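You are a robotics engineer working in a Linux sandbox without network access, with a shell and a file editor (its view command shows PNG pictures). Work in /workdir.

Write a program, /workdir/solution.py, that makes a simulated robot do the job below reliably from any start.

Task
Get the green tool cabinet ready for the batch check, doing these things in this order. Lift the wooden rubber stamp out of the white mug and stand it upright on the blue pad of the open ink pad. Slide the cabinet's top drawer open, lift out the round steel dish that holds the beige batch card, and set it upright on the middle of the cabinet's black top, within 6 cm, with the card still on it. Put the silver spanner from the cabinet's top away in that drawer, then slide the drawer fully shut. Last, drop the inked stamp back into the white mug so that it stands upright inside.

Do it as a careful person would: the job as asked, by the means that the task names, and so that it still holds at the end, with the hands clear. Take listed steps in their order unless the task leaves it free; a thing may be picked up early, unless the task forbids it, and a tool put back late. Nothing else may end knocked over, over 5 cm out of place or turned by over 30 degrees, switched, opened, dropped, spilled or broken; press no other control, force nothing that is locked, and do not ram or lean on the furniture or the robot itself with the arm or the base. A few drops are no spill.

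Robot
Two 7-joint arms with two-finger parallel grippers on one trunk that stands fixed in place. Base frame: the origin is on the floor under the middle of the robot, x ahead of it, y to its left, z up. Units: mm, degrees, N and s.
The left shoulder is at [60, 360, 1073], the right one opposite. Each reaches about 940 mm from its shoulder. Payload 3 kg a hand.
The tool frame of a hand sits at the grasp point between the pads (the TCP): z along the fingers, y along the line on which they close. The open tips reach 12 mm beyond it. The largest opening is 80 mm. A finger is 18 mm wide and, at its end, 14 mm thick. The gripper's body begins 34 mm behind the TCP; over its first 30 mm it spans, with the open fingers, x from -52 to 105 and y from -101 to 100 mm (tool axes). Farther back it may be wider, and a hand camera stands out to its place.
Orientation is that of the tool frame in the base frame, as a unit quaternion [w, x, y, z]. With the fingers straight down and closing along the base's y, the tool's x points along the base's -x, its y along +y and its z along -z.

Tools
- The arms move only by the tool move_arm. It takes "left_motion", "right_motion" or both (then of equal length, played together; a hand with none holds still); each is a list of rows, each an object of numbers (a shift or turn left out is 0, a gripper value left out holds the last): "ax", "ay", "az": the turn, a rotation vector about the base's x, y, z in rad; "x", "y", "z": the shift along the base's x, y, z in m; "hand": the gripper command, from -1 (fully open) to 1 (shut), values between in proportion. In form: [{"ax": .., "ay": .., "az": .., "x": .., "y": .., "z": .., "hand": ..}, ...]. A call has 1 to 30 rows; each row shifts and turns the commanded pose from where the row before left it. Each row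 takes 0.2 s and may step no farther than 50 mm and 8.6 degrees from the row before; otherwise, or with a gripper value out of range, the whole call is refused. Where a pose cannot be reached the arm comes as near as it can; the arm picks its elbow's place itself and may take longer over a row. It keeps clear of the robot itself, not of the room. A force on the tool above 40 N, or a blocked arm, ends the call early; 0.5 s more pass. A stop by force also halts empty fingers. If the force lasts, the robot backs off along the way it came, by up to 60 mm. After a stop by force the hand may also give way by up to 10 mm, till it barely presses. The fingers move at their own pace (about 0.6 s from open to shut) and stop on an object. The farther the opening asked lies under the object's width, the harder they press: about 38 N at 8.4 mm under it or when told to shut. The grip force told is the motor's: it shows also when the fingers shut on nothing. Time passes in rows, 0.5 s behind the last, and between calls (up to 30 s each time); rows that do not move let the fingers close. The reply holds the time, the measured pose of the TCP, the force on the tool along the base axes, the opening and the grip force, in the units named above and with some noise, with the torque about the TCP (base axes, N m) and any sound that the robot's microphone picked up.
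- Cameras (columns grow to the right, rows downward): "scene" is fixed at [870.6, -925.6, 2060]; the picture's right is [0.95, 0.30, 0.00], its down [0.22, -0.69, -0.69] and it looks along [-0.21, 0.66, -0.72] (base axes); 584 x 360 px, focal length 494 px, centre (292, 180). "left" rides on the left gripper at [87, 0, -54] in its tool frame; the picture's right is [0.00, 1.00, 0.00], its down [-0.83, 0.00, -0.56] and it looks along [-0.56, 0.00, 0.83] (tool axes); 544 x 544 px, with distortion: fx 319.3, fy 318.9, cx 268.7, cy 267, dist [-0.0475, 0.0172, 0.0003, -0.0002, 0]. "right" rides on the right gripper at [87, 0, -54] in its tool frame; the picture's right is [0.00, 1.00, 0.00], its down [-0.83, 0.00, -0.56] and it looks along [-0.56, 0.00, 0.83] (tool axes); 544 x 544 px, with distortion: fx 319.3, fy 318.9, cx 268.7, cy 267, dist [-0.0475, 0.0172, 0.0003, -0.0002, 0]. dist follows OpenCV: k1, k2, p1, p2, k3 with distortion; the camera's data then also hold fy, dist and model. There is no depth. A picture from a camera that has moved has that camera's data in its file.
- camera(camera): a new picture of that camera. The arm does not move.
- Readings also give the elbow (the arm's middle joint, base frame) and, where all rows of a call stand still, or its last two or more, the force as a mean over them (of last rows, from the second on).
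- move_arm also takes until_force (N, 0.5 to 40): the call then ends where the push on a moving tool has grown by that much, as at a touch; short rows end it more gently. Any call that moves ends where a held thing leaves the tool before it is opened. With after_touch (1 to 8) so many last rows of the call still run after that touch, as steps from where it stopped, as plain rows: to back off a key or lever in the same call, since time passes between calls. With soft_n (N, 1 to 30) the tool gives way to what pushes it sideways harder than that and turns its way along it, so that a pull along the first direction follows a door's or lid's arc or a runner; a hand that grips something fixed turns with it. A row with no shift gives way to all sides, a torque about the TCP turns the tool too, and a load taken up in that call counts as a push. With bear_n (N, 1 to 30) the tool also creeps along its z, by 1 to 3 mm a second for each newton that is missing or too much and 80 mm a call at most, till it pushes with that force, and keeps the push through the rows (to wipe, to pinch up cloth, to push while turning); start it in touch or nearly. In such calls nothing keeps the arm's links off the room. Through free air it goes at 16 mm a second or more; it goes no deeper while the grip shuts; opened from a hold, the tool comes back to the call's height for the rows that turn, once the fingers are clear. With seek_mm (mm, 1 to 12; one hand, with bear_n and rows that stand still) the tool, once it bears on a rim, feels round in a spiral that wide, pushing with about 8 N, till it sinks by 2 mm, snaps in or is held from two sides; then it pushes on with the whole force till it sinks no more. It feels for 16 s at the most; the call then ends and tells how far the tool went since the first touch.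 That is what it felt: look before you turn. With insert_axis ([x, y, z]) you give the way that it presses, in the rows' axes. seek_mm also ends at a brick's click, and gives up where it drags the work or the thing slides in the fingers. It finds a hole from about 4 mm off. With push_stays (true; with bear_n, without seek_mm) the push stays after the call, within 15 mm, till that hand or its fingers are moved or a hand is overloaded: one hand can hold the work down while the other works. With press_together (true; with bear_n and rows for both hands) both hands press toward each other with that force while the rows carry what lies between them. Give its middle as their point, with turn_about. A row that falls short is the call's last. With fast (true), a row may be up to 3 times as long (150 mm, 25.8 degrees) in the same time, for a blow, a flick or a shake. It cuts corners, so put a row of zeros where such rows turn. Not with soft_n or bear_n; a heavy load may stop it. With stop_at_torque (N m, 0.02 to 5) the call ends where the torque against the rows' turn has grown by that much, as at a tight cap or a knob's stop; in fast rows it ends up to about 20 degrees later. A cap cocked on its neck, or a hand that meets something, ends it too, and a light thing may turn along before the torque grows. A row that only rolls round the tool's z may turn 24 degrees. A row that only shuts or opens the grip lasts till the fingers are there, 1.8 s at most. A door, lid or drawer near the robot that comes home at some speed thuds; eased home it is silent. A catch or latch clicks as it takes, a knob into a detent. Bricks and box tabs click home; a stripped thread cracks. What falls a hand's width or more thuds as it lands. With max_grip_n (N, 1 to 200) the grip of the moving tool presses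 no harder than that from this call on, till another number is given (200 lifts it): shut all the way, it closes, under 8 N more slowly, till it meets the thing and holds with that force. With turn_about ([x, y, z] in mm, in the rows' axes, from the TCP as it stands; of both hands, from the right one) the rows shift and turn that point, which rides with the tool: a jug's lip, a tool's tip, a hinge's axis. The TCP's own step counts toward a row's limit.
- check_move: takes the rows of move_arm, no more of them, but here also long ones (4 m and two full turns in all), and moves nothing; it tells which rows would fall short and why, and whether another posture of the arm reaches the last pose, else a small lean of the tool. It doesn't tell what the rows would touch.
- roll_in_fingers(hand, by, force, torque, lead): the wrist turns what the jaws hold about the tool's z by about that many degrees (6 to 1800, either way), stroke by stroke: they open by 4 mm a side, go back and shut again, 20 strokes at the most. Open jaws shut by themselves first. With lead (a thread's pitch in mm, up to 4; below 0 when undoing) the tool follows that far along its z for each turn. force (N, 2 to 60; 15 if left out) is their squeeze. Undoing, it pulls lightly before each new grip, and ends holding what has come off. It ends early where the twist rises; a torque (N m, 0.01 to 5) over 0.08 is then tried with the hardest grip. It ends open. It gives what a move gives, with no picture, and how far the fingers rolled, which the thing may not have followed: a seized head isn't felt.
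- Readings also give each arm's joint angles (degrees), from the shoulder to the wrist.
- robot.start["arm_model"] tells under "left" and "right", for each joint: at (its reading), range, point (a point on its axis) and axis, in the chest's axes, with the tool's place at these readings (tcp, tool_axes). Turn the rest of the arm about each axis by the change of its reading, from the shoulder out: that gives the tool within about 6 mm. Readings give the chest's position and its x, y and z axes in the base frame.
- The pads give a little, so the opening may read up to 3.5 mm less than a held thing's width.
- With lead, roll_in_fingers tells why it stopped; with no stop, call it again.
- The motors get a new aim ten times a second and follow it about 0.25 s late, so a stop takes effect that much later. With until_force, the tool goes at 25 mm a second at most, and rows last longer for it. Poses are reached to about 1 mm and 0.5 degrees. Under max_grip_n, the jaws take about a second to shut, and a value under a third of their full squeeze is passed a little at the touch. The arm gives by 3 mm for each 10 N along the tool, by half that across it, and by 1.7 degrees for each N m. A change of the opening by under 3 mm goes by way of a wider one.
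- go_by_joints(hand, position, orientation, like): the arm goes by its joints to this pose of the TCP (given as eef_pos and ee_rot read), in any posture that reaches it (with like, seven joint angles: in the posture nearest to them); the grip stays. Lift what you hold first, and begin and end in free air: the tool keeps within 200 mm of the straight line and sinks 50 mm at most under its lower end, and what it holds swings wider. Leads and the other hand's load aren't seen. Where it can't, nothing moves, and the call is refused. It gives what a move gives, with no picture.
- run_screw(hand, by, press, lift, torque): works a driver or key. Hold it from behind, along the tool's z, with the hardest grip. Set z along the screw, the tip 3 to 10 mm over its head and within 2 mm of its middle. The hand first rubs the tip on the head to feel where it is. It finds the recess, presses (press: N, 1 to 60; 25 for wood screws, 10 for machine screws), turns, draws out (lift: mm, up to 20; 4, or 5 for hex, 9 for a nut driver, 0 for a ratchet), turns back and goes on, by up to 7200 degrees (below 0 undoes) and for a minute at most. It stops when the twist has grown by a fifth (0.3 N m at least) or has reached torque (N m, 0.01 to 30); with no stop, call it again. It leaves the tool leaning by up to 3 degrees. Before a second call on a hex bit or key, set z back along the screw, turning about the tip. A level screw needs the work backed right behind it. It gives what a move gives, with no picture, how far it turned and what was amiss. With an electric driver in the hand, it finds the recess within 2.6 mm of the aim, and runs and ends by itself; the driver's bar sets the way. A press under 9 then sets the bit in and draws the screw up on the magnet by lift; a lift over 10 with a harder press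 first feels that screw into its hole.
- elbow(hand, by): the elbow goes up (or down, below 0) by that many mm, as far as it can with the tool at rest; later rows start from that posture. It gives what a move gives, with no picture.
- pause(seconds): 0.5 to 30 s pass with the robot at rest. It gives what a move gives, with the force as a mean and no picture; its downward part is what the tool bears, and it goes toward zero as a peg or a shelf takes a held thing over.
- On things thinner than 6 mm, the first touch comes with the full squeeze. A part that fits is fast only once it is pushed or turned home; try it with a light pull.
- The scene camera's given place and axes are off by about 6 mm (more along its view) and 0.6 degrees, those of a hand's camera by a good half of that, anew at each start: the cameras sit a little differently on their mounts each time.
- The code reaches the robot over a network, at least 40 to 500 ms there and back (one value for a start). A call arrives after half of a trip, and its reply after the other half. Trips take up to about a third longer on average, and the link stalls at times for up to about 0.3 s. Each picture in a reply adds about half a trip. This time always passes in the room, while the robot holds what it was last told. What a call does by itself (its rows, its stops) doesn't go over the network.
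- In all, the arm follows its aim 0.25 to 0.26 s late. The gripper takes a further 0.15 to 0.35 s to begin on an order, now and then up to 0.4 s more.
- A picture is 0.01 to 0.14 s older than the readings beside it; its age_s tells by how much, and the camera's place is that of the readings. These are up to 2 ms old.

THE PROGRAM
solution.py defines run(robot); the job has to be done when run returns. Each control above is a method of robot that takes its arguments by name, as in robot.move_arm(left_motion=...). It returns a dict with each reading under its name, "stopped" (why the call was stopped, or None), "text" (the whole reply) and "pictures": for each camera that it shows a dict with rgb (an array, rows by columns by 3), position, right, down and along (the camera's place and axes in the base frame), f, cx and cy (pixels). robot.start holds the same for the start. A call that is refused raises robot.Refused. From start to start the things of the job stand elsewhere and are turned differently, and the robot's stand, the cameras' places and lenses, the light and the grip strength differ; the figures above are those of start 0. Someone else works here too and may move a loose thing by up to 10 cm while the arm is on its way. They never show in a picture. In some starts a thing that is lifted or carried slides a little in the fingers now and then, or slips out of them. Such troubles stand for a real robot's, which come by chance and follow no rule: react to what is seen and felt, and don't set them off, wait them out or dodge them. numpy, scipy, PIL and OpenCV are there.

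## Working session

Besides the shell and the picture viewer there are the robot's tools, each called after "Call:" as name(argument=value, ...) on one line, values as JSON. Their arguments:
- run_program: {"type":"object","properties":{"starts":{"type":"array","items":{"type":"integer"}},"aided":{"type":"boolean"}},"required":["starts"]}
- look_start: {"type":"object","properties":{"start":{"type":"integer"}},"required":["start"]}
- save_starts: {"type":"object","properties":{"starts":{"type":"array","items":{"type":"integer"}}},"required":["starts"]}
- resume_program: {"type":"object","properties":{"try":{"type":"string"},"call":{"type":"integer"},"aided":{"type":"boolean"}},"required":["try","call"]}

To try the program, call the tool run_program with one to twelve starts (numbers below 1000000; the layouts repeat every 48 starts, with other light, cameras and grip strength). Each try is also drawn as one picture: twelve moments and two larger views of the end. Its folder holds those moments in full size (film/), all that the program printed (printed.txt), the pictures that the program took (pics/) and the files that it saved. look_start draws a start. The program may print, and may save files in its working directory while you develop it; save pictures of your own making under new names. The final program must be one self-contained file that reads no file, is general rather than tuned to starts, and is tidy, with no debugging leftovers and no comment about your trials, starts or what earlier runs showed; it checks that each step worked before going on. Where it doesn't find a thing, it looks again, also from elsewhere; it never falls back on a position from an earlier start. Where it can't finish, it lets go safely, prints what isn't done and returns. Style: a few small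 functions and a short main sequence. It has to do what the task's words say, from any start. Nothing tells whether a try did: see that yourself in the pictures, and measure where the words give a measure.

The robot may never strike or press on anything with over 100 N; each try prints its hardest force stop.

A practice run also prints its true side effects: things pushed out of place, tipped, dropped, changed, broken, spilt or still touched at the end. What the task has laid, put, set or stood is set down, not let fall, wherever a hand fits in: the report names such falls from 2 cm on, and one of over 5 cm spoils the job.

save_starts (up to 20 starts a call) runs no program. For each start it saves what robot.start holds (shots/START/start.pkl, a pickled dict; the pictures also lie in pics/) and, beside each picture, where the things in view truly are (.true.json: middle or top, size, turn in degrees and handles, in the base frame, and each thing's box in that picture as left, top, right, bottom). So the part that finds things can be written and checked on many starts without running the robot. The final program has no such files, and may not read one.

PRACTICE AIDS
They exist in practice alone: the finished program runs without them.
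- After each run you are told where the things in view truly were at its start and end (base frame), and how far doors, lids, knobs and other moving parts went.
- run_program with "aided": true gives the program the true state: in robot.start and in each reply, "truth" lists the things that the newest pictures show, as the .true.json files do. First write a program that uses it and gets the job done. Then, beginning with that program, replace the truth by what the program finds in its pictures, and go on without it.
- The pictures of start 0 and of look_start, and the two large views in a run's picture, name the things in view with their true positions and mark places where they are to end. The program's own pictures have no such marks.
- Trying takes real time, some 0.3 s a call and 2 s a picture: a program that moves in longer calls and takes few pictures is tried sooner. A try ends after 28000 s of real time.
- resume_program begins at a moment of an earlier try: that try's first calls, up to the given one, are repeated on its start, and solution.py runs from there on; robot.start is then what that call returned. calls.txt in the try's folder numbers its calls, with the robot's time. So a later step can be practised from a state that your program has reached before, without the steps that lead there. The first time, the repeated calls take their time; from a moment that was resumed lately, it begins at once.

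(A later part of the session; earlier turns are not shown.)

```bash
cd /workdir && cat dev/build.sh && wc -l src/*.py dev/harness.py && cat src/a_head.py src/b_eyes.py
```

```text
cd /workdir; cat src/a_head.py src/b_eyes.py src/c_arm.py src/d_plan.py src/e_job.py dev/harness.py $1 > solution.py; python3 -c "import solution"
  109 src/a_head.py
  337 src/b_eyes.py
  164 src/c_arm.py
  223 src/d_plan.py
  308 src/e_job.py
   74 dev/harness.py
 1215 total
"""Get the tool cabinet ready for the batch check.

Lengths are in mm, angles in degrees.  Poses are 4 x 4 matrices in the cabinet's frame: the origin
is on the floor under the middle of the top, x points to the wall, y to the left and z up.  A
thing's own origin is the middle of its foot.
"""
from collections import namedtuple
from itertools import islice, product

import cv2
import numpy as np
from scipy.optimize import minimize
from scipy.spatial.transform import Rotation

# The cabinet
TOP, RIM, RAIL, FLOOR = 960, 972, 931, 852      # heights: mat, its rim, the top's underside, drawer floor
MAT = np.array([220, 330])                      # half sizes of the black mat
FACE, WALL = -230, 238                          # x of the cabinet's front and of the wall behind it
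LIP, PULL, PULL_TOP = -262, 916, 928            # the pull: x of its lip when shut, its middle and top height
INSIDE_FRONT, INSIDE_SIDE = -210, 300
AJAR, TRAVEL = 170, 365                         # how far the drawer is drawn by its pull, and in all

# The things
KNOB, MUG_FLOOR, MUG_HEIGHT, PAD_HEIGHT, CARD_HEIGHT = 62, 4, 80, 14, 14


class Failed(Exception):
    """A step that can't be finished."""


# ------------------------------------------------------------------------------------- geometry

def at(x=0, y=0, z=0, yaw=0):
    pose = turn("z", yaw)
    pose[:3, 3] = x, y, z
    return pose


def turn(axis, angle):
    pose = np.eye(4)
    pose[:3, :3] = Rotation.from_euler(axis, angle, degrees=True).as_matrix()
    return pose


def hand_down(azimuth=0, lean=0, roll=0):
    """Fingers down, leaning toward the azimuth; at roll 0 the camera is on the low, near side."""
    return turn("z", azimuth) @ turn("y", 180 - lean) @ turn("z", roll)


def shifted(poses, by):
    poses = np.array(poses)
    poses[..., :3, 3] += by
    return poses


def raised(pose, height):
    return shifted(pose, [0, 0, height - pose[2, 3]])


def placed(poses, points):
    """Points given in the frame of each pose, in the outer frame."""
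    return np.asarray(points, float) @ np.swapaxes(poses[..., :3, :3], -1, -2) + poses[..., None, :3, 3]


def yaw_of(pose):
    return np.degrees(np.arctan2(pose[1, 0], pose[0, 0]))


def gap(a, b):
    return np.linalg.norm(a[:3, 3] - b[:3, 3])


def change(a, b):
    """How far apart two poses of a small thing are, its turn included."""
    return gap(a, b) + 25 * np.linalg.norm(a[:3, :3] - b[:3, :3])


def unit(v):
    return v / np.linalg.norm(v, axis=-1, keepdims=True)


def grid(*axes):
    return np.array(list(product(*axes)), float)


def ring(radius, z=0, count=16):
    a = np.arange(count) * 2 * np.pi / count
    return np.c_[radius * np.cos(a), radius * np.sin(a), np.full(count, z)]


def box(x0, x1, y0, y1, z0, z1):
    return (x0 + x1) / 2, (y0 + y1) / 2, (z0 + z1) / 2, (x1 - x0) / 2, (y1 - y0) / 2, (z1 - z0) / 2, 0


def cylinder(centre, radius, z0, z1):
    return centre[0], centre[1], (z0 + z1) / 2, 0, 0, (z1 - z0) / 2, radius


def clearance(points, solids):
    """Distance of each set of points (..., n, 3) from the nearest solid; below 0 inside one."""
    x, y, z = np.ascontiguousarray(np.moveaxis(points, -1, 0), np.float32)
    least = np.full(points.shape[:-2], np.inf)
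    for cx, cy, cz, hx, hy, hz, radius in np.array(solids, np.float32):
        dx, dy, dz = abs(x - cx) - hx, abs(y - cy) - hy, abs(z - cz) - hz
        side = np.sqrt(dx.clip(0) ** 2 + dy.clip(0) ** 2) + np.maximum(dx, dy).clip(None, 0) - radius
        distance = np.sqrt(side.clip(0) ** 2 + dz.clip(0) ** 2) + np.maximum(side, dz).clip(None, 0)
        least = np.minimum(least, distance.min(-1))
    return least



# --------------------------------------------------------------------------------------- seeing
# A shape is a table of points on a thing's edges: x, y, z, the outward normal, the colour on the
# inner side, and whether the point counts only while it lies on the silhouette.

DARK, BRIGHT, GREY, BLUE, WOOD, CARD = range(6)
FINGER_TIPS = 0.22                              # the slope of the ray under which the fingers hide a hand's view


def colour_maps(rgb, mat):
    """How much each pixel is of each colour, judged against the colour of the black mat."""
    def above(value, limit, blur):
        return ((value - limit) / blur + 0.5).clip(0, 1)

    r, g, b = np.moveaxis(np.log((rgb + 4) / (mat + 4)), -1, 0)
    light, green = np.exp((r + g + b) / 3), above(g - (r + b) / 2, 0.15, 0.14)
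    wood = above(r - g, 0.18, 0.1) * above(r - b, 0.4, 0.24)
    card = above(r - b, 0.17, 0.14) * above(light, 2, 1) * (1 - wood) * (1 - green)
    plain = 1 - np.max([green, above(b - r, 0.2, 0.2), wood], 0)
    return np.float32([plain * above(-light, -1.9, 1), plain * (1 - card) * above(light, 2, 1.4),
                       plain * above(-abs(light - 1.8), -0.6, 0.4), above(b - r, 0.55, 0.5) * (1 - green), wood, card])


def edge(points, normals, colour, smooth=0, apart=0):
    points, normals = np.broadcast_arrays(np.array(points, float), unit(np.array(normals, float)))
    return np.c_[points, normals, np.tile([colour, smooth, apart], (len(points), 1))]


def rectangle(half_x, half_y, z, colour, step):
    xs, ys = (np.linspace(-half, half, 4 * round(half / step) + 1)[1::2] for half in (half_x, half_y))
    return np.vstack([edge(grid(xs, [s * half_y], [z]), [0, s, 0], colour) for s in (-1, 1)]
                     + [edge(grid([s * half_x], ys, [z]), [s, 0, 0], colour) for s in (-1, 1)])


def circle(radius, z, colour, count, outward=1, x=0):
    return edge(ring(radius, z, count) + [x, 0, 0], ring(outward, 0, count), colour)


def turned(profile, colour, count):
    """A surface turned on a lathe, through points (radius, height) from the bottom up."""
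    slopes = np.gradient(np.array(profile, float), axis=0)
    return np.vstack([edge(ring(radius, z, count), ring(up, -out, count), colour, 1)
                      for (radius, z), (out, up) in zip(profile, slopes)])


def block(half, z, colour):
    """The twelve rounded edges of a block."""
    edges = []
    for axis, a, b, angle in product(range(3), (-1, 1), (-1, 1), np.radians([15, 45, 75])):
        normal, (long, wide, high) = np.array([0, a * np.cos(angle), b * np.sin(angle)]), np.roll(half, -axis)
        points = grid(np.linspace(-long, long, round(long / 3) + 1)[1:-1], [a * (wide - 2)], [b * (high - 2)])
        edges.append(edge(np.roll(points + 2 * normal, axis, 1) + [0, 0, z], np.roll(normal, axis), colour, 1))
    return np.vstack(edges)


def mug_shape():
    handle = []
    for angle in np.radians(range(-60, 61, 15)):
        out = np.array([np.cos(angle), 0, np.sin(angle)])
        normals = ring(1, count=12)[:, :2] @ [out, [0, 1, 0]]
        handle.append(edge([45, 0, 48] + out * [28, 0, 24] + normals * [3, 6.5, 3], normals, BRIGHT, 1))
    wall = turned([(35, 0), (39, 1), (41.5, 4), (42.5, 10), (42.5, 25), (42.5, 40), (42.5, 55)], BRIGHT, 36)
    return np.vstack([circle(40.8, 79, BRIGHT, 54), wall, *handle])


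def spanner_shape():
    shaft = [edge([[x, s * (7.6 + x / 70), 3.5] for x in range(-54, 55, 9)], [0, s, 0], BRIGHT) for s in (-1, 1)]
    return np.vstack([*shaft, circle(15.5, 3, BRIGHT, 12, x=73)[[2, 3, 4, 8, 9, 10]], edge([[68, 0, 3]], [1, 0, 0], BRIGHT),
                      circle(11.5, 7, BRIGHT, 10, x=-76)[2:9], circle(6.5, 8, BRIGHT, 4, -1, x=-76)])


def dish_shape():
    card = rectangle(63.7, 38.3, CARD_HEIGHT, CARD, 6)
    return np.vstack([card[np.hypot(card[:, 0], card[:, 1]) > 54], circle(55.3, 35, DARK, 36, -1)])


BASE = np.array([30, 14.6, 8.1])                # half sizes of the stamp's block
STAMP_HANDLE = [(7.3, 17), (7, 26), (6.4, 35), (10, 45), (14.2, 54), (15.7, 61), (14.2, 67), (10.5, 71.5), (6, 74), (1, 75)]
STAMP_PARTS = [np.vstack([grid(*[(-half, half) for half in BASE - 3 + extra]) for extra in 3 * np.eye(3)]) + [0, 0, 9.5],
               *[np.vstack([ring(*point) for point in part]) for part in (STAMP_HANDLE[:3], STAMP_HANDLE[2:])]]


def stamp_shape():
    return np.vstack([block(BASE, 9.5, WOOD), turned(STAMP_HANDLE[1:], WOOD, 18)])


def pad_shape():
    return np.vstack([rectangle(50.5, 31.5, 0, BLUE, 8), *[edge(grid(range(-36, 37, 18), [0], [-4]), [0, -1, 0], GREY, apart=y) for y in (58, 82)]])


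def rim_shape(eye):
    """Where the mat ends, seen from a point: the near parts of the rim hide a strip of it."""
    shape = rectangle(*MAT, TOP, DARK, 25)
    shape[((eye - shape[:, :3]) * shape[:, 3:6]).sum(1) > 0, 2] = RIM - 3
    return shape


# For each thing: its shape; a colour that shows within some mm of its axis at some height; the step
# between the turns tried; the least match; and the ways it can rest.
Looks = namedtuple("Looks", "shape colour spread height step least rests")
LOOKS = {"dish": Looks(dish_shape(), CARD, 42, CARD_HEIGHT, 10, 0.3, [at()]),
         "mug": Looks(mug_shape(), BRIGHT, 24, 45, 20, 0.35, [at()]),
         "pad": Looks(pad_shape(), BLUE, 30, 0, 10, 0.35, [at(z=PAD_HEIGHT)]),
         "spanner": Looks(spanner_shape(), BRIGHT, 0, 4, 6, 0.48, [at()]),
         "stamp": Looks(stamp_shape(), WOOD, 0, KNOB, 15, 0.5,
                        [at(), at(z=16) @ turn("x", 89), at(z=35.4) @ turn("y", 108)])}
FINGER_EDGES = np.vstack([edge([*grid([7.7], [s * 49.8], range(-1, 12, 2)), *grid(range(-7, 6, 2), [s * 49], [-4.5])],
                               [0, s, 0], DARK) for s in (-1, 1)])


def climb(score, pose, steps, pivot=0):
    """The best pose near a given one, and its score.  The steps say what may change: shifts along x and y,
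    a turn about z, a shift along z, turns about x and y; the turns are about a point on the pose's z axis."""
    centre = (pose @ [0, 0, pivot, 1])[:3]

    def changed(by):
        by, spin = np.r_[by, np.zeros(6 - len(by))], np.eye(4)
        spin[:3, :3] = Rotation.from_rotvec(np.radians(by[[4, 5, 2]])).as_matrix()
        return shifted(spin @ shifted(pose, -centre), centre + by[[0, 1, 3]])

    simplex = np.vstack([np.zeros(len(steps)), np.diag(steps)])
    found = minimize(lambda by: -score(changed(by)[None])[0], simplex[0], method="Nelder-Mead",
                     options=dict(initial_simplex=simplex, xatol=0.1, fatol=1e-3, maxfev=80 * len(steps)))
    return changed(found.x), -found.fun


def camera_pose(picture):
    return np.vstack([np.column_stack([picture[key] for key in ("right", "down", "along", "position")]), [0, 0, 0, 1]])


class View:
    """A picture freed of distortion and sorted into colours, and the pose of its camera."""

    def __init__(self, picture, pose):
        self.pose = pose
        self.lens = np.array([[picture["f"], 0, picture["cx"]], [0, picture.get("fy", picture["f"]), picture["cy"]], [0, 0, 1]])
        self.rgb = cv2.GaussianBlur(np.float32(cv2.undistort(picture["rgb"], self.lens, picture.get("dist"))), (0, 0), 0.6)
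        rows, columns = np.indices(self.rgb.shape[:2])
        self.rays = np.dstack([columns, rows, np.ones_like(rows)]) @ np.linalg.inv(self.lens).T
        self.clear = self.rays[..., 1] < (FINGER_TIPS if "dist" in picture else 1)

    def balance(self, where=True):
        """Take the darker of the colourless pixels in some part of the picture for the mat's black."""
        logs = np.log(self.rgb + 4)
        grey = (np.ptp(logs, axis=2) < 0.35) & (logs[..., 1] - logs[..., 0] < 0.1)
        grey &= where if (grey & where).sum() > 3000 else True
        grey &= logs.mean(2) < np.percentile(logs.mean(2)[grey], 10) + 0.5
        self.maps = colour_maps(self.rgb, np.median(self.rgb[grey], 0))

    def ground(self, height):
        """For each pixel, x and y of what it shows if that lies at this height."""
        rays = np.moveaxis(self.rays @ self.pose[:3, :3].T, -1, 0)
        return self.pose[:2, 3, None, None] + rays[:2] * (height - self.pose[2, 3]) / rays[2].clip(None, -1e-3)

    def share(self, points):
        """The share of the points that lie in the clear part of the picture."""
        x, y, depth = placed(np.linalg.inv(self.pose), points).T
        return np.mean((abs(x) < 0.84 * depth) & (y > -0.84 * depth) & (y < FINGER_TIPS * depth))

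    def cover(self, pose, *parts):
        """The pixels that some convex parts of a thing take up."""
        canvas = np.zeros(self.clear.shape, np.uint8)
        for points in parts:
            seen = placed(np.linalg.inv(self.pose) @ pose, points) @ self.lens.T
            cv2.fillConvexPoly(canvas, cv2.convexHull(np.int32(8 * seen[:, :2] / seen[:, 2:].clip(20))), 1, shift=3)
        return canvas.view(bool)

    def stamp_matcher(self, near, visible):
        """A function that tells for poses of the stamp how well its silhouette fills the wood in the picture."""
        wood = self.maps[WOOD] * visible
        total, gain = wood[self.cover(near, grid((-50, 50), (-50, 50), (-10, 90)))].sum() + 30, 2 * wood - visible
        return lambda poses: np.array([gain[self.cover(pose, *STAMP_PARTS)].sum() / total for pose in poses])

    def matcher(self, shape, width, near, visible):
        """A function that tells for many poses how well the shape's edges lie on those in the picture."""
        pixel = max(np.linalg.norm(near - self.pose[:3, 3]), 60) / self.lens[0, 0]
        width, height = max(width, 1.1 * pixel), len(self.clear)
        colours, layer = np.unique(shape[:, 6].astype(int), return_inverse=True)
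        sheet = np.float32(np.vstack([np.where(visible, cv2.GaussianBlur(self.maps[colour], (0, 0), width / pixel), np.nan)
                                      for colour in colours]))
        points, normals, smooth = np.float32(shape[:, :3]), np.float32(shape[:, 3:6]), np.float32(shape[:, 7])
        probes = np.float32(np.c_[np.vstack([points + s * (width + shape[:, 8:]) * normals for s in (-1, 1)]), np.ones(2 * len(shape))])

        def match(poses):
            if len(poses) > 1000:
                return np.concatenate([match(half) for half in np.array_split(poses, 2)])
            seen = np.linalg.inv(self.pose) @ poses
            u, v, depth = np.moveaxis(np.float32(self.lens @ seen[:, :3]) @ probes.T, 1, 0)
            u, v = u / depth.clip(1), v / depth.clip(1)
            u[(v < 0) | (v > height - 1)] = -9
            values = cv2.remap(sheet, u, v + np.float32(np.tile(layer * height, 2)), cv2.INTER_LINEAR, borderValue=np.nan)
            contrast = np.nan_to_num(values[:, :len(shape)] - values[:, len(shape):])
            eye = np.float32(np.linalg.inv(seen)[:, :3, 3])
            facing = (eye @ normals.T - (points * normals).sum(1)) / np.linalg.norm(eye - points.mean(0), axis=1)[:, None]
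            weights = np.exp(-smooth * (facing / 0.22) ** 2)
            return (weights * contrast).sum(1) / weights.sum(1) / 0.68
        return match

    def search(self, looks, rest, visible, region, hint):
        """The best pose, with its match, of a thing that rests in a given way somewhere in a region."""
        key = (rest @ [0, 0, looks.height, 1])[:3]
        x, y = self.ground(key[2])
        hits = visible & region(x, y) & (self.maps[looks.colour] > 0.5)
        if hits.sum() < 20:
            return None, 0
        around = grid(*[range(-looks.spread, looks.spread + 1, 6)] * 2) @ [1, 1j]
        spots = np.unique(np.unique(6 * np.round((x[hits] + 1j * y[hits]) / 6))[:, None] + around[abs(around) <= looks.spread])
        turns = np.array([at(yaw=yaw) @ shifted(rest, -key * [1, 1, 0]) for yaw in range(0, 360, looks.step)])
        spots = np.c_[spots.real, spots.imag, np.zeros(len(spots))]
        rough = self.matcher(looks.shape, 4, np.median(spots, 0) + [0, 0, key[2]], visible)
        scores = np.array([rough(shifted(np.tile(pose, (len(spots), 1, 1)), spots)) for pose in turns])
        best = scores.max(1)
        peaks = np.argsort(-best * (best >= np.maximum(np.roll(best, 1), np.roll(best, -1))))[:3]
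        seeds = [shifted(turns[i], spots[scores[i].argmax()]) for i in peaks]
        seeds += [hint] if hint is not None and np.allclose(hint[2], rest[2], atol=0.5) else []
        fine = self.matcher(looks.shape, 1.3, seeds[0][:3, 3], visible)
        fits = [climb(fine, climb(rough, seed, [3, 3, 5], looks.height)[0], [1.5, 1.5, 2], looks.height) for seed in seeds]
        if looks.colour == WOOD:
            fits = [(pose, self.stamp_matcher(pose, visible)([pose])[0]) for pose, _ in fits]
        return max(((pose, (score + likeness(pose, hint)) * region(*(pose @ [0, 0, looks.height, 1])[:2]))
                    for pose, score in fits), key=lambda fit: fit[1])


def likeness(pose, hint):
    """The credit that a fit gets for agreeing with where the thing was last."""
    return 0 if hint is None else 0.04 * (gap(pose, hint) < 15) + 0.02 * (gap(pose, hint) < 110) * (pose * hint)[:3, :3].sum()


def camera_mount(start, hand):
    """How a hand's camera really sits, told by where its picture shows the open fingers."""
    picture = start["pictures"][hand]
    view, tool = View(picture, np.eye(4)), np.linalg.inv(camera_pose(picture)) @ tool_pose(start, hand)
    view.maps = -np.log(view.rgb.mean(2) + 4)[None]
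    match = view.matcher(FINGER_EDGES, 0.7, tool[:3, 3], True)
    shifts = np.array([at(*by) for by in grid(range(-9, 10), range(-9, 10), range(-14, 15, 2))])
    shift = shifts[match(shifts @ tool).argmax()]
    return np.linalg.inv(climb(lambda poses: match(poses @ tool), shift, [0.5, 0.5, 0.3, 1])[0])


def fit_cabinet(views, pose, widths):
    for width in widths:
        matches = [view.matcher(rim_shape((np.linalg.inv(pose) @ view.pose)[:3, 3]), width, pose[:3, 3] + [0, 0, TOP], view.clear)
                   for view in views]
        pose, score = climb(lambda poses: sum(match(poses) for match in matches), pose, [width, width, width / 5])
    return pose, score


class Eyes:
    """Finds the cabinet, and with the hands' cameras the things on and in it."""

    def __init__(self, robot, room):
        self.robot, self.room = robot, room
        self.mounts = {"scene": np.eye(4), **{hand: camera_mount(robot.start, hand) for hand in ("left", "right")}}
        self.views = [self.base_view(camera, picture) for camera, picture in robot.start["pictures"].items()]
        poses = np.array([at(x, y, 0, yaw) for x, y, yaw in grid(range(450, 1101, 25), range(-700, 701, 25), range(-75, 76, 5))])
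        scores = sum(view.matcher(rectangle(*MAT, TOP + 6, DARK, 60), 20, [800, 0, TOP], view.clear)(poses) for view in self.views)
        self.cabinet = fit_cabinet(self.views, poses[scores.argmax()], (20, 10))[0]

    def base_view(self, camera, picture):
        view = View(picture, camera_pose(picture) @ self.mounts[camera])
        view.balance()
        return view

    def picture(self, hand):
        return self.robot.camera(camera=hand)["pictures"][hand]

    def align(self, hand):
        """Fit the cabinet closely to a hand's view of its top; False if that shows too little of it."""
        pose, score = fit_cabinet([self.base_view(hand, self.picture(hand))], self.cabinet, (15, 5, 2))
        if score > 0.5:
            self.cabinet = pose
        return score > 0.5

    def view(self, hand):
        picture = self.picture(hand)
        view = View(picture, np.linalg.inv(self.cabinet) @ camera_pose(picture) @ self.mounts[hand])
        view.balance(on_mat(*view.ground(TOP)) & view.clear)
        return view

    def places(self, view, name, things):
        """Where to search for a thing: how it may rest, what of the picture shows that, the region, a weight."""
        out, visible = self.room.drawer, view.clear.copy()
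        if name != "stamp":
            visible &= cv2.dilate(view.maps[WOOD], np.ones((9, 9))) < 0.5
            for other in {"dish", "mug"} & set(things) - {name}:
                visible &= ~view.cover(things[other], LOOKS[other].shape[:, :3])
        elif "mug" in things:
            mouth = view.cover(things["mug"], ring(41, MUG_HEIGHT))
            yield at(z=TOP + MUG_FLOOR), visible & mouth, over(things["mug"], 15, 15), 1.15
            visible &= ~mouth
        for rest in LOOKS[name].rests:
            if name == "stamp" and "pad" in things:
                yield shifted(rest, [0, 0, TOP + PAD_HEIGHT]), visible, over(things["pad"], 58, 40), 1
                yield shifted(rest, [0, 0, TOP]), visible, lambda x, y: on_mat(x, y) & ~over(things["pad"], 68, 50)(x, y), 1
            else:
                yield shifted(rest, [0, 0, TOP]), visible, on_mat, 1
        if out > 50 and name in ("dish", "spanner"):
            x, y = view.ground(PULL_TOP)
            opening = (x > INSIDE_FRONT - out) & (abs(y) < INSIDE_SIDE) & (np.maximum(x, view.ground(RIM)[0]) < FACE)
            yield at(z=FLOOR), visible & opening, lambda x, y: abs(y) < INSIDE_SIDE, 1

    def survey(self, view, *wanted, **held):
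        """Note the poses of the wanted things, and of any other that has moved; returns the names of those seen."""
        things, seen = self.room.things, set()
        for name in (name for name in LOOKS if name not in held):
            fits = [(*view.search(LOOKS[name], *place, things.get(name)), weight)
                    for *place, weight in self.places(view, name, {**things, **held})]
            pose, score, weight = max(fits, key=lambda fit: fit[1] * fit[2])
            score *= score > 0 and weight * view.share(placed(pose, LOOKS[name].shape[:, :3])) ** 2
            log("   see", name, round(score, 2), pose, name in wanted)
            if score > LOOKS[name].least + 0.1 * (name not in wanted):
                seen.add(name)
                if name in wanted or name not in things or change(pose, things[name]) > 14:
                    things[name] = pose
        return seen

    def stamp_in_hand(self, view, expected):
        """The pose of the held stamp, which may have turned or tilted in the fingers."""
        match, knob = view.stamp_matcher(expected, np.ones_like(view.clear)), expected @ [0, 0, KNOB, 1]

        def score_of(poses):
            return match(poses) - (((poses @ [0, 0, KNOB, 1] - knob) / 60) ** 2).sum(1)

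        seeds = [climb(score_of, expected @ at(yaw=yaw), [2, 2, 15, 2, 8, 8], KNOB) for yaw in (0, -45, 45, 90)]
        pose, score = climb(score_of, max(seeds, key=lambda seed: seed[1])[0], [1, 1, 4, 1, 2, 2], KNOB)
        log('   held', round(score, 2), pose)
        return pose if score > 0.5 else expected


def over(pose, half_x, half_y):
    """A test for whether points lie over a rectangle."""
    (a, b, _, x0), (c, d, _, y0) = pose[:2]
    return lambda x, y: (abs(a * (x - x0) + c * (y - y0)) < half_x) & (abs(b * (x - x0) + d * (y - y0)) < half_y)


on_mat = over(at(), *MAT)
```

```bash
cd /workdir && cat src/c_arm.py src/d_plan.py
```

```text
# ----------------------------------------------------------------------------------------- arms

FINGERS = np.vstack([grid([-9, 9], [-27, -20, -13, 13, 20, 27], [11, -6]), grid([-10, 10], [-40, 40], [-26])])
HAND = np.vstack([
    grid([-19, 19], np.linspace(-100, 100, 9), [-34]), grid([-26, 26], np.linspace(-100, 100, 5), [-65, -95]),
    grid([-52], [-15, 15], [-45, -83]), grid([72, 109], [-15, 15], [-49, -83]), [[45, 0, -76]],
    ring(45, -105, 8), ring(60, -135, 8), ring(48, -170, 8)])
STRETCH = 719                                   # shoulder to wrist with the elbow straight
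HIGH = 1220                                     # above this height the hands travel freely


class Arm:
    """One arm, moved by poses in the cabinet's frame."""

    def __init__(self, robot, name, cabinet):
        self.robot, self.name, self.side = robot, name, 1 if name == "left" else -1
        self.reply, self.parked = robot.start, False
        self.cabinet, self.aim = np.eye(4), tool_pose(robot.start, name)
        self.refer_to(cabinet)

    def refer_to(self, cabinet):
        self.cabinet, self.aim = cabinet, np.linalg.inv(cabinet) @ self.cabinet @ self.aim
        self.shoulder = placed(np.linalg.inv(cabinet), [[60, 360 * self.side, 1073]])[0]

    def read(self, what):
        return self.reply[f"{self.name}_{what}"]

    def pose(self):
        return np.linalg.inv(self.cabinet) @ tool_pose(self.reply, self.name)

    def wrist(self, poses):
        """For tool poses: the wrist's place, the reach to spare, and the angle of the last joint."""
        x, z = poses[..., :3, 0], poses[..., :3, 2]
        out = poses[..., :3, 3] - 207 * z - self.shoulder
        across = unit(out - (out * z).sum(-1, keepdims=True) * z)
        out = out - 88 * across
        roll = np.degrees(np.arctan2(-(x * np.cross(z, across)).sum(-1), -(x * across).sum(-1)))
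        return self.shoulder + out, STRETCH - np.linalg.norm(out, axis=-1), (225 - self.side * roll) % 360 - 225

    def slack(self, poses):
        """How far (mm or degrees) the poses are from the limits of the arm."""
        _, spare, roll = self.wrist(poses)
        return np.minimum.reduce([spare, STRETCH - spare - 300, 110 - roll, roll + 200])

    def body(self, poses):
        """Points on the outside of the hand, the wrist and the forearm."""
        wrist = self.wrist(poses)[0]
        back = unit(self.shoulder - wrist)
        aside = unit(np.cross(back, [0, 0, 1]))
        under = [wrist + a * back + b * aside - [0, 0, 58] for a in (0, 70, 140) for b in (-80, -27, 27, 80)]
        return np.concatenate([placed(poses, HAND), np.stack(under, -2)], -2)

    def within_reach(self, pose):
        """The pose, drawn toward the shoulder as far as the reach asks."""
        while self.wrist(pose)[1] < 4:
            pose = shifted(pose, 2 * unit((self.shoulder - pose[:3, 3]) * [1, 1, 0]))
        return pose

    def rows(self, poses, step=45, swing=8):
        rows, last = [], self.aim
        for pose in poses:
            shift = pose[:3, 3] - last[:3, 3]
            spin = Rotation.from_matrix(pose[:3, :3] @ last[:3, :3].T).as_rotvec()
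            count = int(max(np.linalg.norm(shift) / step, np.degrees(np.linalg.norm(spin)) / swing)) + 1
            values = np.r_[self.cabinet[:3, :3] @ shift / 1000, self.cabinet[:3, :3] @ spin] / count
            rows += [dict(zip(("x", "y", "z", "ax", "ay", "az"), values.tolist()))] * count
            last = pose
        return rows

    def can_move(self, *poses):
        rows = self.rows(poses, step=1000, swing=170)
        return "fall short" not in self.robot.check_move(**{self.name + "_motion": rows})["text"]

    def move(self, *poses, step=45, **options):
        """Go through the poses in straight lines; False if the arm stopped or fell short."""
        rows, self.parked = self.rows(poses, step), False
        for first in range(0, len(rows), 30):
            self.reply = self.robot.move_arm(**{self.name + "_motion": rows[first:first + 30]}, **options)
            if self.reply["stopped"] or "out of reach" in self.reply["text"]:
                self.aim = self.pose()
                return False
        self.aim = poses[-1]
        return True

    def ease_to(self, pose, force):
        """Go the last bit slowly, making up for the arm's own error; returns the way left at a touch."""
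        near, self.aim = self.aim, self.pose()
        self.move(near, pose, step=6, until_force=force)
        return gap(self.pose(), pose)

    def grip(self, opening):
        """Set the fingers; returns the width of what they hold."""
        for _ in range(3):
            self.reply = self.robot.move_arm(**{self.name + "_motion": [{"hand": 1 - opening / 40}]})
            if not self.reply["stopped"]:
                break
            self.aim = self.pose()
            self.move(shifted(self.aim, [0, 0, 1]))
        return self.holds()

    def holds(self):
        return self.read("opening") if self.read("finger_force") > 8 else 0

    def in_the_open(self, pose):
        """The pose, kept well off the wall and within reach."""
        return self.within_reach(shifted(pose, [min(WALL - 160 - pose[0, 3], 0), 0, 0]))

    def rise(self):
        if self.aim[2, 3] < HIGH - 1:
            self.move(self.in_the_open(raised(self.aim, HIGH)))

    def fly(self, pose):
        """Take the empty hand to a high pose, and the arm to its plain elbow-up posture."""
        self.rise()
        pose = self.in_the_open(pose)
        wrist, _, roll = self.wrist(pose)
        out = self.cabinet[:3, :3] @ (wrist - self.shoulder)
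        goal = self.cabinet @ pose
        try:
            self.reply = self.robot.go_by_joints(
                hand=self.name, position=goal[:3, 3].tolist(),
                orientation=np.roll(Rotation.from_matrix(goal[:3, :3]).as_quat(), 1).tolist(),
                like=[float(-self.side * np.degrees(np.arctan2(out[1], out[0]))), 20, 0, 80, 0, 80, float(roll)])
        except self.robot.Refused:
            return self.can_move(pose) and self.move(pose)
        self.aim, self.parked = self.pose() if self.reply["stopped"] else pose, False
        return not self.reply["stopped"]

    def lookout(self, target, azimuth):
        """A high pose from which the camera, facing about that way, has a point in the middle of its clear view."""
        spot = self.in_the_open(at(*target[:2], 1370, azimuth) @ at(-230) @ hand_down())[:3, 3]
        x, y, z = target - spot
        lean = np.clip(np.degrees(np.arctan2(np.hypot(x, y) + 87, 54 - z)) - 26, 0, 40)
        return at(*spot) @ hand_down(np.degrees(np.arctan2(y, x)), lean)

    def glide(self, goal, via):
        """Take the hand by way of a point to a pose, turning it the way round that the wrist allows."""
        start, spin = self.aim, Rotation.from_matrix((goal @ np.linalg.inv(self.aim))[:3, :3])
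        twist = (np.degrees(2 * np.arctan2(*spin.as_quat()[2:])) + 180) % 360 - 180
        swing = (Rotation.from_euler("z", -twist, degrees=True) * spin).as_rotvec()
        paths = []
        for angle in (twist, twist - 360 * np.sign(twist)):
            times = np.linspace(0, 1, 3 + 2 * int(max(abs(angle), 60 * np.linalg.norm(swing)) / 48))
            path = np.array([at(yaw=angle * t) for t in times])
            path[:, :3, :3] = path[:, :3, :3] @ Rotation.from_rotvec(times[:, None] * swing).as_matrix() @ start[:3, :3]
            path[:, :3, 3] = np.transpose([np.interp(times, (0, 0.5, 1), xs) for xs in zip(start[:3, 3], via, goal[:3, 3])])
            paths.append(path)
        path = min(paths, key=lambda poses: abs(np.diff(self.wrist(poses)[2])).sum())
        keep = self.in_the_open if abs(twist) + 60 * np.linalg.norm(swing) > 30 else self.within_reach
        return self.move(*map(keep, path[1:-1]), goal, step=30)

    def park(self):
        if not self.parked:
            azimuth = 25 * self.side - yaw_of(self.cabinet)
            self.parked = self.fly(at(*self.shoulder[:2], 1350, azimuth) @ at(480) @ hand_down())


def tool_pose(reply, hand):
    """A hand's measured pose in the base frame."""
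    pose = at(*reply[hand + "_eef_pos"])
    pose[:3, :3] = Rotation.from_quat(np.roll(reply[hand + "_ee_rot"], -1)).as_matrix()
    return pose


# ------------------------------------------------------------------------------------- planning

class Kind:
    """How a thing is handled: its grips with their costs, its outline, and the fingers' settings."""

    def __init__(self, grips, outline, opening, width, carry, hub=0):
        self.grips = np.array([grip for grip, _ in grips])
        self.costs = np.array([cost for _, cost in grips], float)
        self.outline, self.opening, self.width = outline, opening, width
        self.carry, self.hub = carry, hub               # the height at which a point on its axis is carried


def tip_depth(lean):
    """How far the lowest corner of a leaning finger lies under the grasp point."""
    return 11 * np.cos(np.radians(lean)) + 9 * np.sin(np.radians(lean))


STAMP_OUTLINE = np.vstack([grid([-31, 0, 31], [-16, 16], [3, 19]), ring(16, KNOB, 4), [[0, 0, 78]]])
KINDS = {
    "stamp": Kind([(at(z=KNOB) @ hand_down(azimuth, lean) @ at(-min(lean / 5, 6), 0, -6.5, roll), 0.25 * lean)
                   for azimuth, lean, roll in grid(range(0, 360, 15), range(0, 49, 8), (0, 180))],
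                  STAMP_OUTLINE, opening=38, width=(24, 33), carry=1116, hub=KNOB),
    "fallen stamp": Kind([(at(z=KNOB - 1) @ hand_down(azimuth, lean) @ at(0, 0, -3, roll), 0)
                          for azimuth, lean, roll in grid(range(0, 360, 90), range(45, 118, 9), (0, 180))],
                         STAMP_OUTLINE, opening=42, width=(24, 33), carry=1116, hub=KNOB),
    "dish": Kind([(at(yaw=angle) @ at(y=48, z=17) @ turn("x", -16) @ at(z=tip_depth(lean))
                   @ hand_down(azimuth, lean, roll), 0.2 * lean)
                  for angle, azimuth, lean, roll in grid(range(0, 360, 15), (0, 180), (0, 15, 30, 42), (0, 180))
                  if lean or not azimuth],
                 np.vstack([ring(55, 35), ring(45, 3), grid([-64, 0, 64], [-38, 38], [CARD_HEIGHT])]),
                 opening=24, width=(0.5, 8), carry=1070),
    "spanner": Kind([(at(x=along, z=1 + tip_depth(lean)) @ hand_down(azimuth, lean, roll), 0.2 * abs(along) + 0.4 * lean)
                     for along, azimuth, lean, roll in grid(range(-48, 49, 12), (0, 180), (0, 12, 25), (0, 180))
                     if lean or not azimuth],
                    grid(np.linspace(-87, 87, 7), [-13, 13], [4]), opening=26, width=(6, 16), carry=1070)}
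AMPLE = 22                                      # more room than this makes a pose no better


class Room:
    """What is known of the cabinet: where the things are and how far the drawer is out."""

    def __init__(self):
        self.things, self.drawer = {}, 0.0

    def kind(self, name):
        return KINDS["fallen stamp" if name == "stamp" and not upright(self.things[name]) else name]

    def in_mug(self, poses):
        return np.linalg.norm(poses[..., :2, 3] - self.things["mug"][:2, 3], axis=-1) < 25

    def surfaces(self):
        return [box(FACE, -FACE, -340, 340, RAIL, TOP), box(LIP - self.drawer, -FACE, -313, 313, 0, FLOOR),
                box(WALL, 2000, -3000, 3000, 0, 3000)]

    def edges(self):
        """The mat's rim and the drawer's walls."""
        solids = [box(LIP - self.drawer, INSIDE_FRONT - self.drawer, -313, 313, 800, PULL_TOP)]
        for s in (-1, 1):
            solids += [box(*sorted([s * MAT[0], -s * FACE]), -340, 340, RAIL, RIM),
                       box(FACE, -FACE, *sorted([s * MAT[1], s * 340]), RAIL, RIM),
                       box(INSIDE_FRONT - self.drawer, 0, *sorted([s * INSIDE_SIDE, s * 320]), 800, PULL_TOP)]
        return solids

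    def bulk(self, but=()):
        """The things, as upright cylinders."""
        parts = {"mug": [(0, 0, 44, 80), (62, 0, 14, 72)], "stamp": [(0, 0, 16, 78), (0, 0, 35, 20)],
                 "dish": [(0, 0, 56, 35), (0, 0, 74, 15)],
                 "pad": [(x, y, 42, 2) for x in (-22, 22) for y in (0, 72)],
                 "spanner": [(x, 0, 16, 9) for x in range(-72, 73, 24)]}
        return [cylinder(placed(pose, [[x, y, 0]])[0], radius, pose[2, 3] - 20, pose[2, 3] + height)
                for name, pose in self.things.items() if name not in but for x, y, radius, height in parts[name]]

    def obstacles(self, but=()):
        return self.edges() + self.bulk(but)

    def slide(self, to):
        """Note that the drawer, with what lies in it, has moved."""
        for name, pose in self.things.items():
            if pose[2, 3] < RAIL:
                self.things[name] = shifted(pose, [self.drawer - to, 0, 0])
        self.drawer = to

    def ways(self, name, poses):
        """For each pose of a thing, the shifts that take it up to its carrying height."""
        kind, ways = self.kind(name), np.zeros((len(poses), 4, 3))
        under = placed(poses, kind.outline)[..., 0].max(-1) - FACE + 10
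        ways[:, 2:, 0] = -np.where(poses[:, 2, 3] < RAIL, under.clip(0), 0)[:, None]
        ways[:, 1:3, 2] = 24
        ways[:, 2, 2] += 62 * (self.in_mug(poses) & (name == "stamp"))
        ways[:, 3, 2] = kind.carry - poses[:, 2, 3] - kind.hub * poses[:, 2, 2]
        return ways

    def ease(self, arm, name, poses, grips):
        """The least room (to the arm's limits and to the obstacles) with the thing at each of the
        poses in each of the grips, on the whole way up from there."""
        ways = self.ways(name, poses)
        ways = np.concatenate([ways, ways[:, 2:].mean(1, keepdims=True)], 1)
        tools = shifted(np.repeat((poses[:, None] @ grips)[:, :, None], 5, 2), ways[:, None])
        ease = np.minimum(arm.slack(tools[:, :, :3]).min(-1), AMPLE)
        inside = np.broadcast_to(self.in_mug(poses)[:, None] & (name == "stamp"), ease.shape)
        lean = np.degrees(np.arccos(-tools[:, :, 0, 2, 2].clip(-1, 1)))
        ease = np.where(inside, np.minimum(ease, 26 - 0.45 * lean), ease)
        tools, good = tools[ease > 0], ease > 0
        body = clearance(arm.body(tools), self.obstacles([name]) + self.surfaces()).min(-1)
        fingers = np.where(inside[good], AMPLE, clearance(placed(tools, FINGERS), self.obstacles([name])).min(-1))
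        ease[good] = np.minimum.reduce([ease[good], body, 2 * fingers + 3])
        return ease

    def roomy(self, arms, name):
        return any(self.ease(arm, name, self.things[name][None], self.kind(name).grips).max() > 9 for arm in arms)

    def best_goals(self, arm, name, grips, goals):
        """For each grip: the worth of the best of the goals, and that goal."""
        poses, costs = goals
        ease = self.ease(arm, name, poses, grips)
        worth = np.where(ease > 0, ease, ease - 100) - costs[:, None]
        return worth.max(0), poses[worth.argmax(0)]

    def plan(self, arms, name, goals, missed):
        """The worth, arm and grip of the best way to take a thing to one of the goals; grips near
        poses of the hand that have missed it are worth less."""
        kind, plans = self.kind(name), []
        costs = kind.costs + [sum(20 * (change(self.things[name] @ grip, miss) < 20) for miss in missed) for grip in kind.grips]
        for arm in arms:
            take = self.ease(arm, name, self.things[name][None], kind.grips)[0]
            good = np.flatnonzero(take > 0)
            if len(good) and len(goals[0]):
                put = self.best_goals(arm, name, kind.grips[good], goals)[0]
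                worth = np.minimum(take[good], put) + 0.2 * (take[good] + put) - costs[good]
                plans.append((worth.max(), arm, kind.grips[good[worth.argmax()]]))
        return max(plans, key=lambda plan: plan[0], default=(-np.inf, None, None))

    def free(self, name, poses, costs, margin):
        """Those of the poses at which the thing touches nothing; a tight place costs more."""
        room = clearance(placed(poses, KINDS[name].outline), self.obstacles([name]))
        costs = costs + (margin - room).clip(0)
        return poses[room > 3], costs[room > 3]

    def anywhere(self, arms, name, rests):
        """Roomy places on the top, handy for both arms, with the thing resting in one of the given ways."""
        spots = grid(range(-150, 151, 30), range(-240, 241, 30), [TOP + 5])
        room = clearance(spots[:, None], self.obstacles([name]))
        reach = np.sort([np.linalg.norm(spots - arm.shoulder, axis=1) for arm in arms], 0)
        order = np.argsort(0.7 * reach[1] + 0.3 * reach[0] - 2 * room.clip(None, 100) + 1000 * (room < 45))
        chosen = []
        for spot in spots[order]:
            if len(chosen) < 6 and all(np.linalg.norm(spot - other) > 50 for other in chosen):
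                chosen.append(spot)
        poses = np.array([at(x, y, TOP, yaw) @ rest for x, y, _ in chosen for yaw in range(0, 360, 30) for rest in rests])
        return self.free(name, poses, np.zeros(len(poses)), 20)

    def standing(self, arms):
        """Places for standing the stamp up; from a slight tilt it settles by itself."""
        tilts = [at()] + [at(z=10) @ turn("y", angle) for angle in (-18, 18)] + [at(z=2) @ turn("x", angle) for angle in (-9, 9)]
        poses, costs = self.anywhere(arms, "stamp", tilts)
        return poses, costs + 3 * (poses[:, 2, 2] < 0.999)

    def on_pad(self):
        shifts = grid((-11, 0, 11), (-6, 0, 6), (-8, 0, 8, 172, 180, 188))
        off = abs(shifts[:, 0]) * 0.5 + abs(shifts[:, 1]) + abs((shifts[:, 2] + 90) % 180 - 90) * 0.7
        return np.array([self.things["pad"] @ at(x, y, 0, yaw) for x, y, yaw in shifts])[off < 12], off[off < 12]

    def stamp_on_pad(self):
        stamp = np.linalg.inv(self.things["pad"]) @ self.things["stamp"]
        return upright(stamp) and (abs(placed(stamp, STAMP_OUTLINE)[:, :2]) < [52, 33]).all()

    def into_mug(self):
        return np.array([self.things["mug"] @ at(z=MUG_FLOOR, yaw=yaw) for yaw in range(0, 360, 15)]), np.zeros(24)

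    def on_middle(self):
        spots = np.vstack([[[0, 0, 0]], ring(20, count=6), ring(40, count=8)])
        poses = np.array([at(x, y, TOP, yaw) for x, y, _ in spots for yaw in range(0, 360, 20)])
        return self.free("dish", poses, 0.25 * np.hypot(poses[:, 0, 3], poses[:, 1, 3]), 15)

    def into_drawer(self):
        middle = (INSIDE_FRONT - self.drawer + FACE) / 2
        spots = grid((-45, 0), (-160, -80, 0, 80, 160), (0, 15, 40), range(0, 360, 30))
        poses = np.array([at(middle + x, y, FLOOR + z, yaw) for x, y, z, yaw in spots])
        clear = placed(poses, KINDS["spanner"].outline)[..., 0].max(1) < FACE - 10
        return self.free("spanner", poses[clear], abs(spots[clear, :3]) @ [0.05, 0.01, 0.7], 12)

    def nudges(self, name):
        """Ways to slide a cramped thing with shut fingers: where they come down, and how far they go."""
        pose = self.things[name]
        if name == "dish" and RAIL > pose[2, 3] and pose[0, 3] > FACE - 55:
            yield ([at(pose[0, 3] - 30, pose[1, 3], FLOOR + 19 + tip_depth(lean)) @ hand_down(0, lean, roll)
                    for lean, roll in grid((0, 15, 30, 45), (0, 180))], np.array([FACE - 72 - pose[0, 3], 0, 0]))
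        if name == "spanner":
            for side in sorted((pose @ turn("z", 90), pose @ turn("z", -90)), key=lambda side: -clearance(
                    placed(shifted(pose, 45 * side[:3, 0]), KINDS[name].outline), self.obstacles([name])))[:1]:
                yield ([side @ at(x, 0, 2 + tip_depth(abs(lean))) @ hand_down(0, lean, roll)
                        for x, lean in ((-10, 45), (-7, -45), (-22, 0)) for roll in (0, 180)], 50 * side[:3, 0])

    def halfway(self, arms, name, goals):
        """Free places on the top from which one of the arms can take the thing on to the goals."""
        kind, now = self.kind(name), self.things[name]
        rest = min((rest @ turn("z", flip) for rest in LOOKS[name].rests for flip in (0, 180)),
                   key=lambda rest: np.linalg.norm(rest[2, :3] - now[2, :3]))
        poses, costs = self.anywhere(arms, name, [rest])
        onward = np.full(len(poses), -200.0)
        for arm in arms:
            put = self.best_goals(arm, name, kind.grips, goals)[0]
            good = put > -50
            if good.any():
                take = self.ease(arm, name, poses, kind.grips[good])
                worth = np.minimum(np.where(take > 0, take, take - 100), put[good]) - kind.costs[good]
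                onward = np.maximum(onward, worth.max(1))
        return poses, costs + (AMPLE - 5 - onward).clip(0)

    def via(self, name, start, end):
        """A point by which to carry a thing, so that it passes neither over other things nor near an edge."""
        vias = np.vstack([[(start + end) / 2], grid(range(-300, 121, 30), range(-270, 271, 45), [end[2]])])
        times = np.linspace(0, 1, 8)[:, None, None]
        points = np.concatenate([start + times * (vias - start), vias + times * (end - vias)]) * [1, 1, 0] + [0, 0, TOP + 5]
        room = np.minimum.reduce([clearance(points[:, :, None], self.bulk([name])) + 30, MAT[1] - abs(points[..., 1]),
                                  points[..., 0] + MAT[0] + self.drawer])
        lengths = np.linalg.norm([vias - start, end - vias], axis=2)
        return vias[(lengths * (1 + (90 - room).clip(0).reshape(2, 8, -1).mean(1) / 12)).sum(0).argmin()]


def upright(pose):
    return pose[2, 2] > 0.95
```

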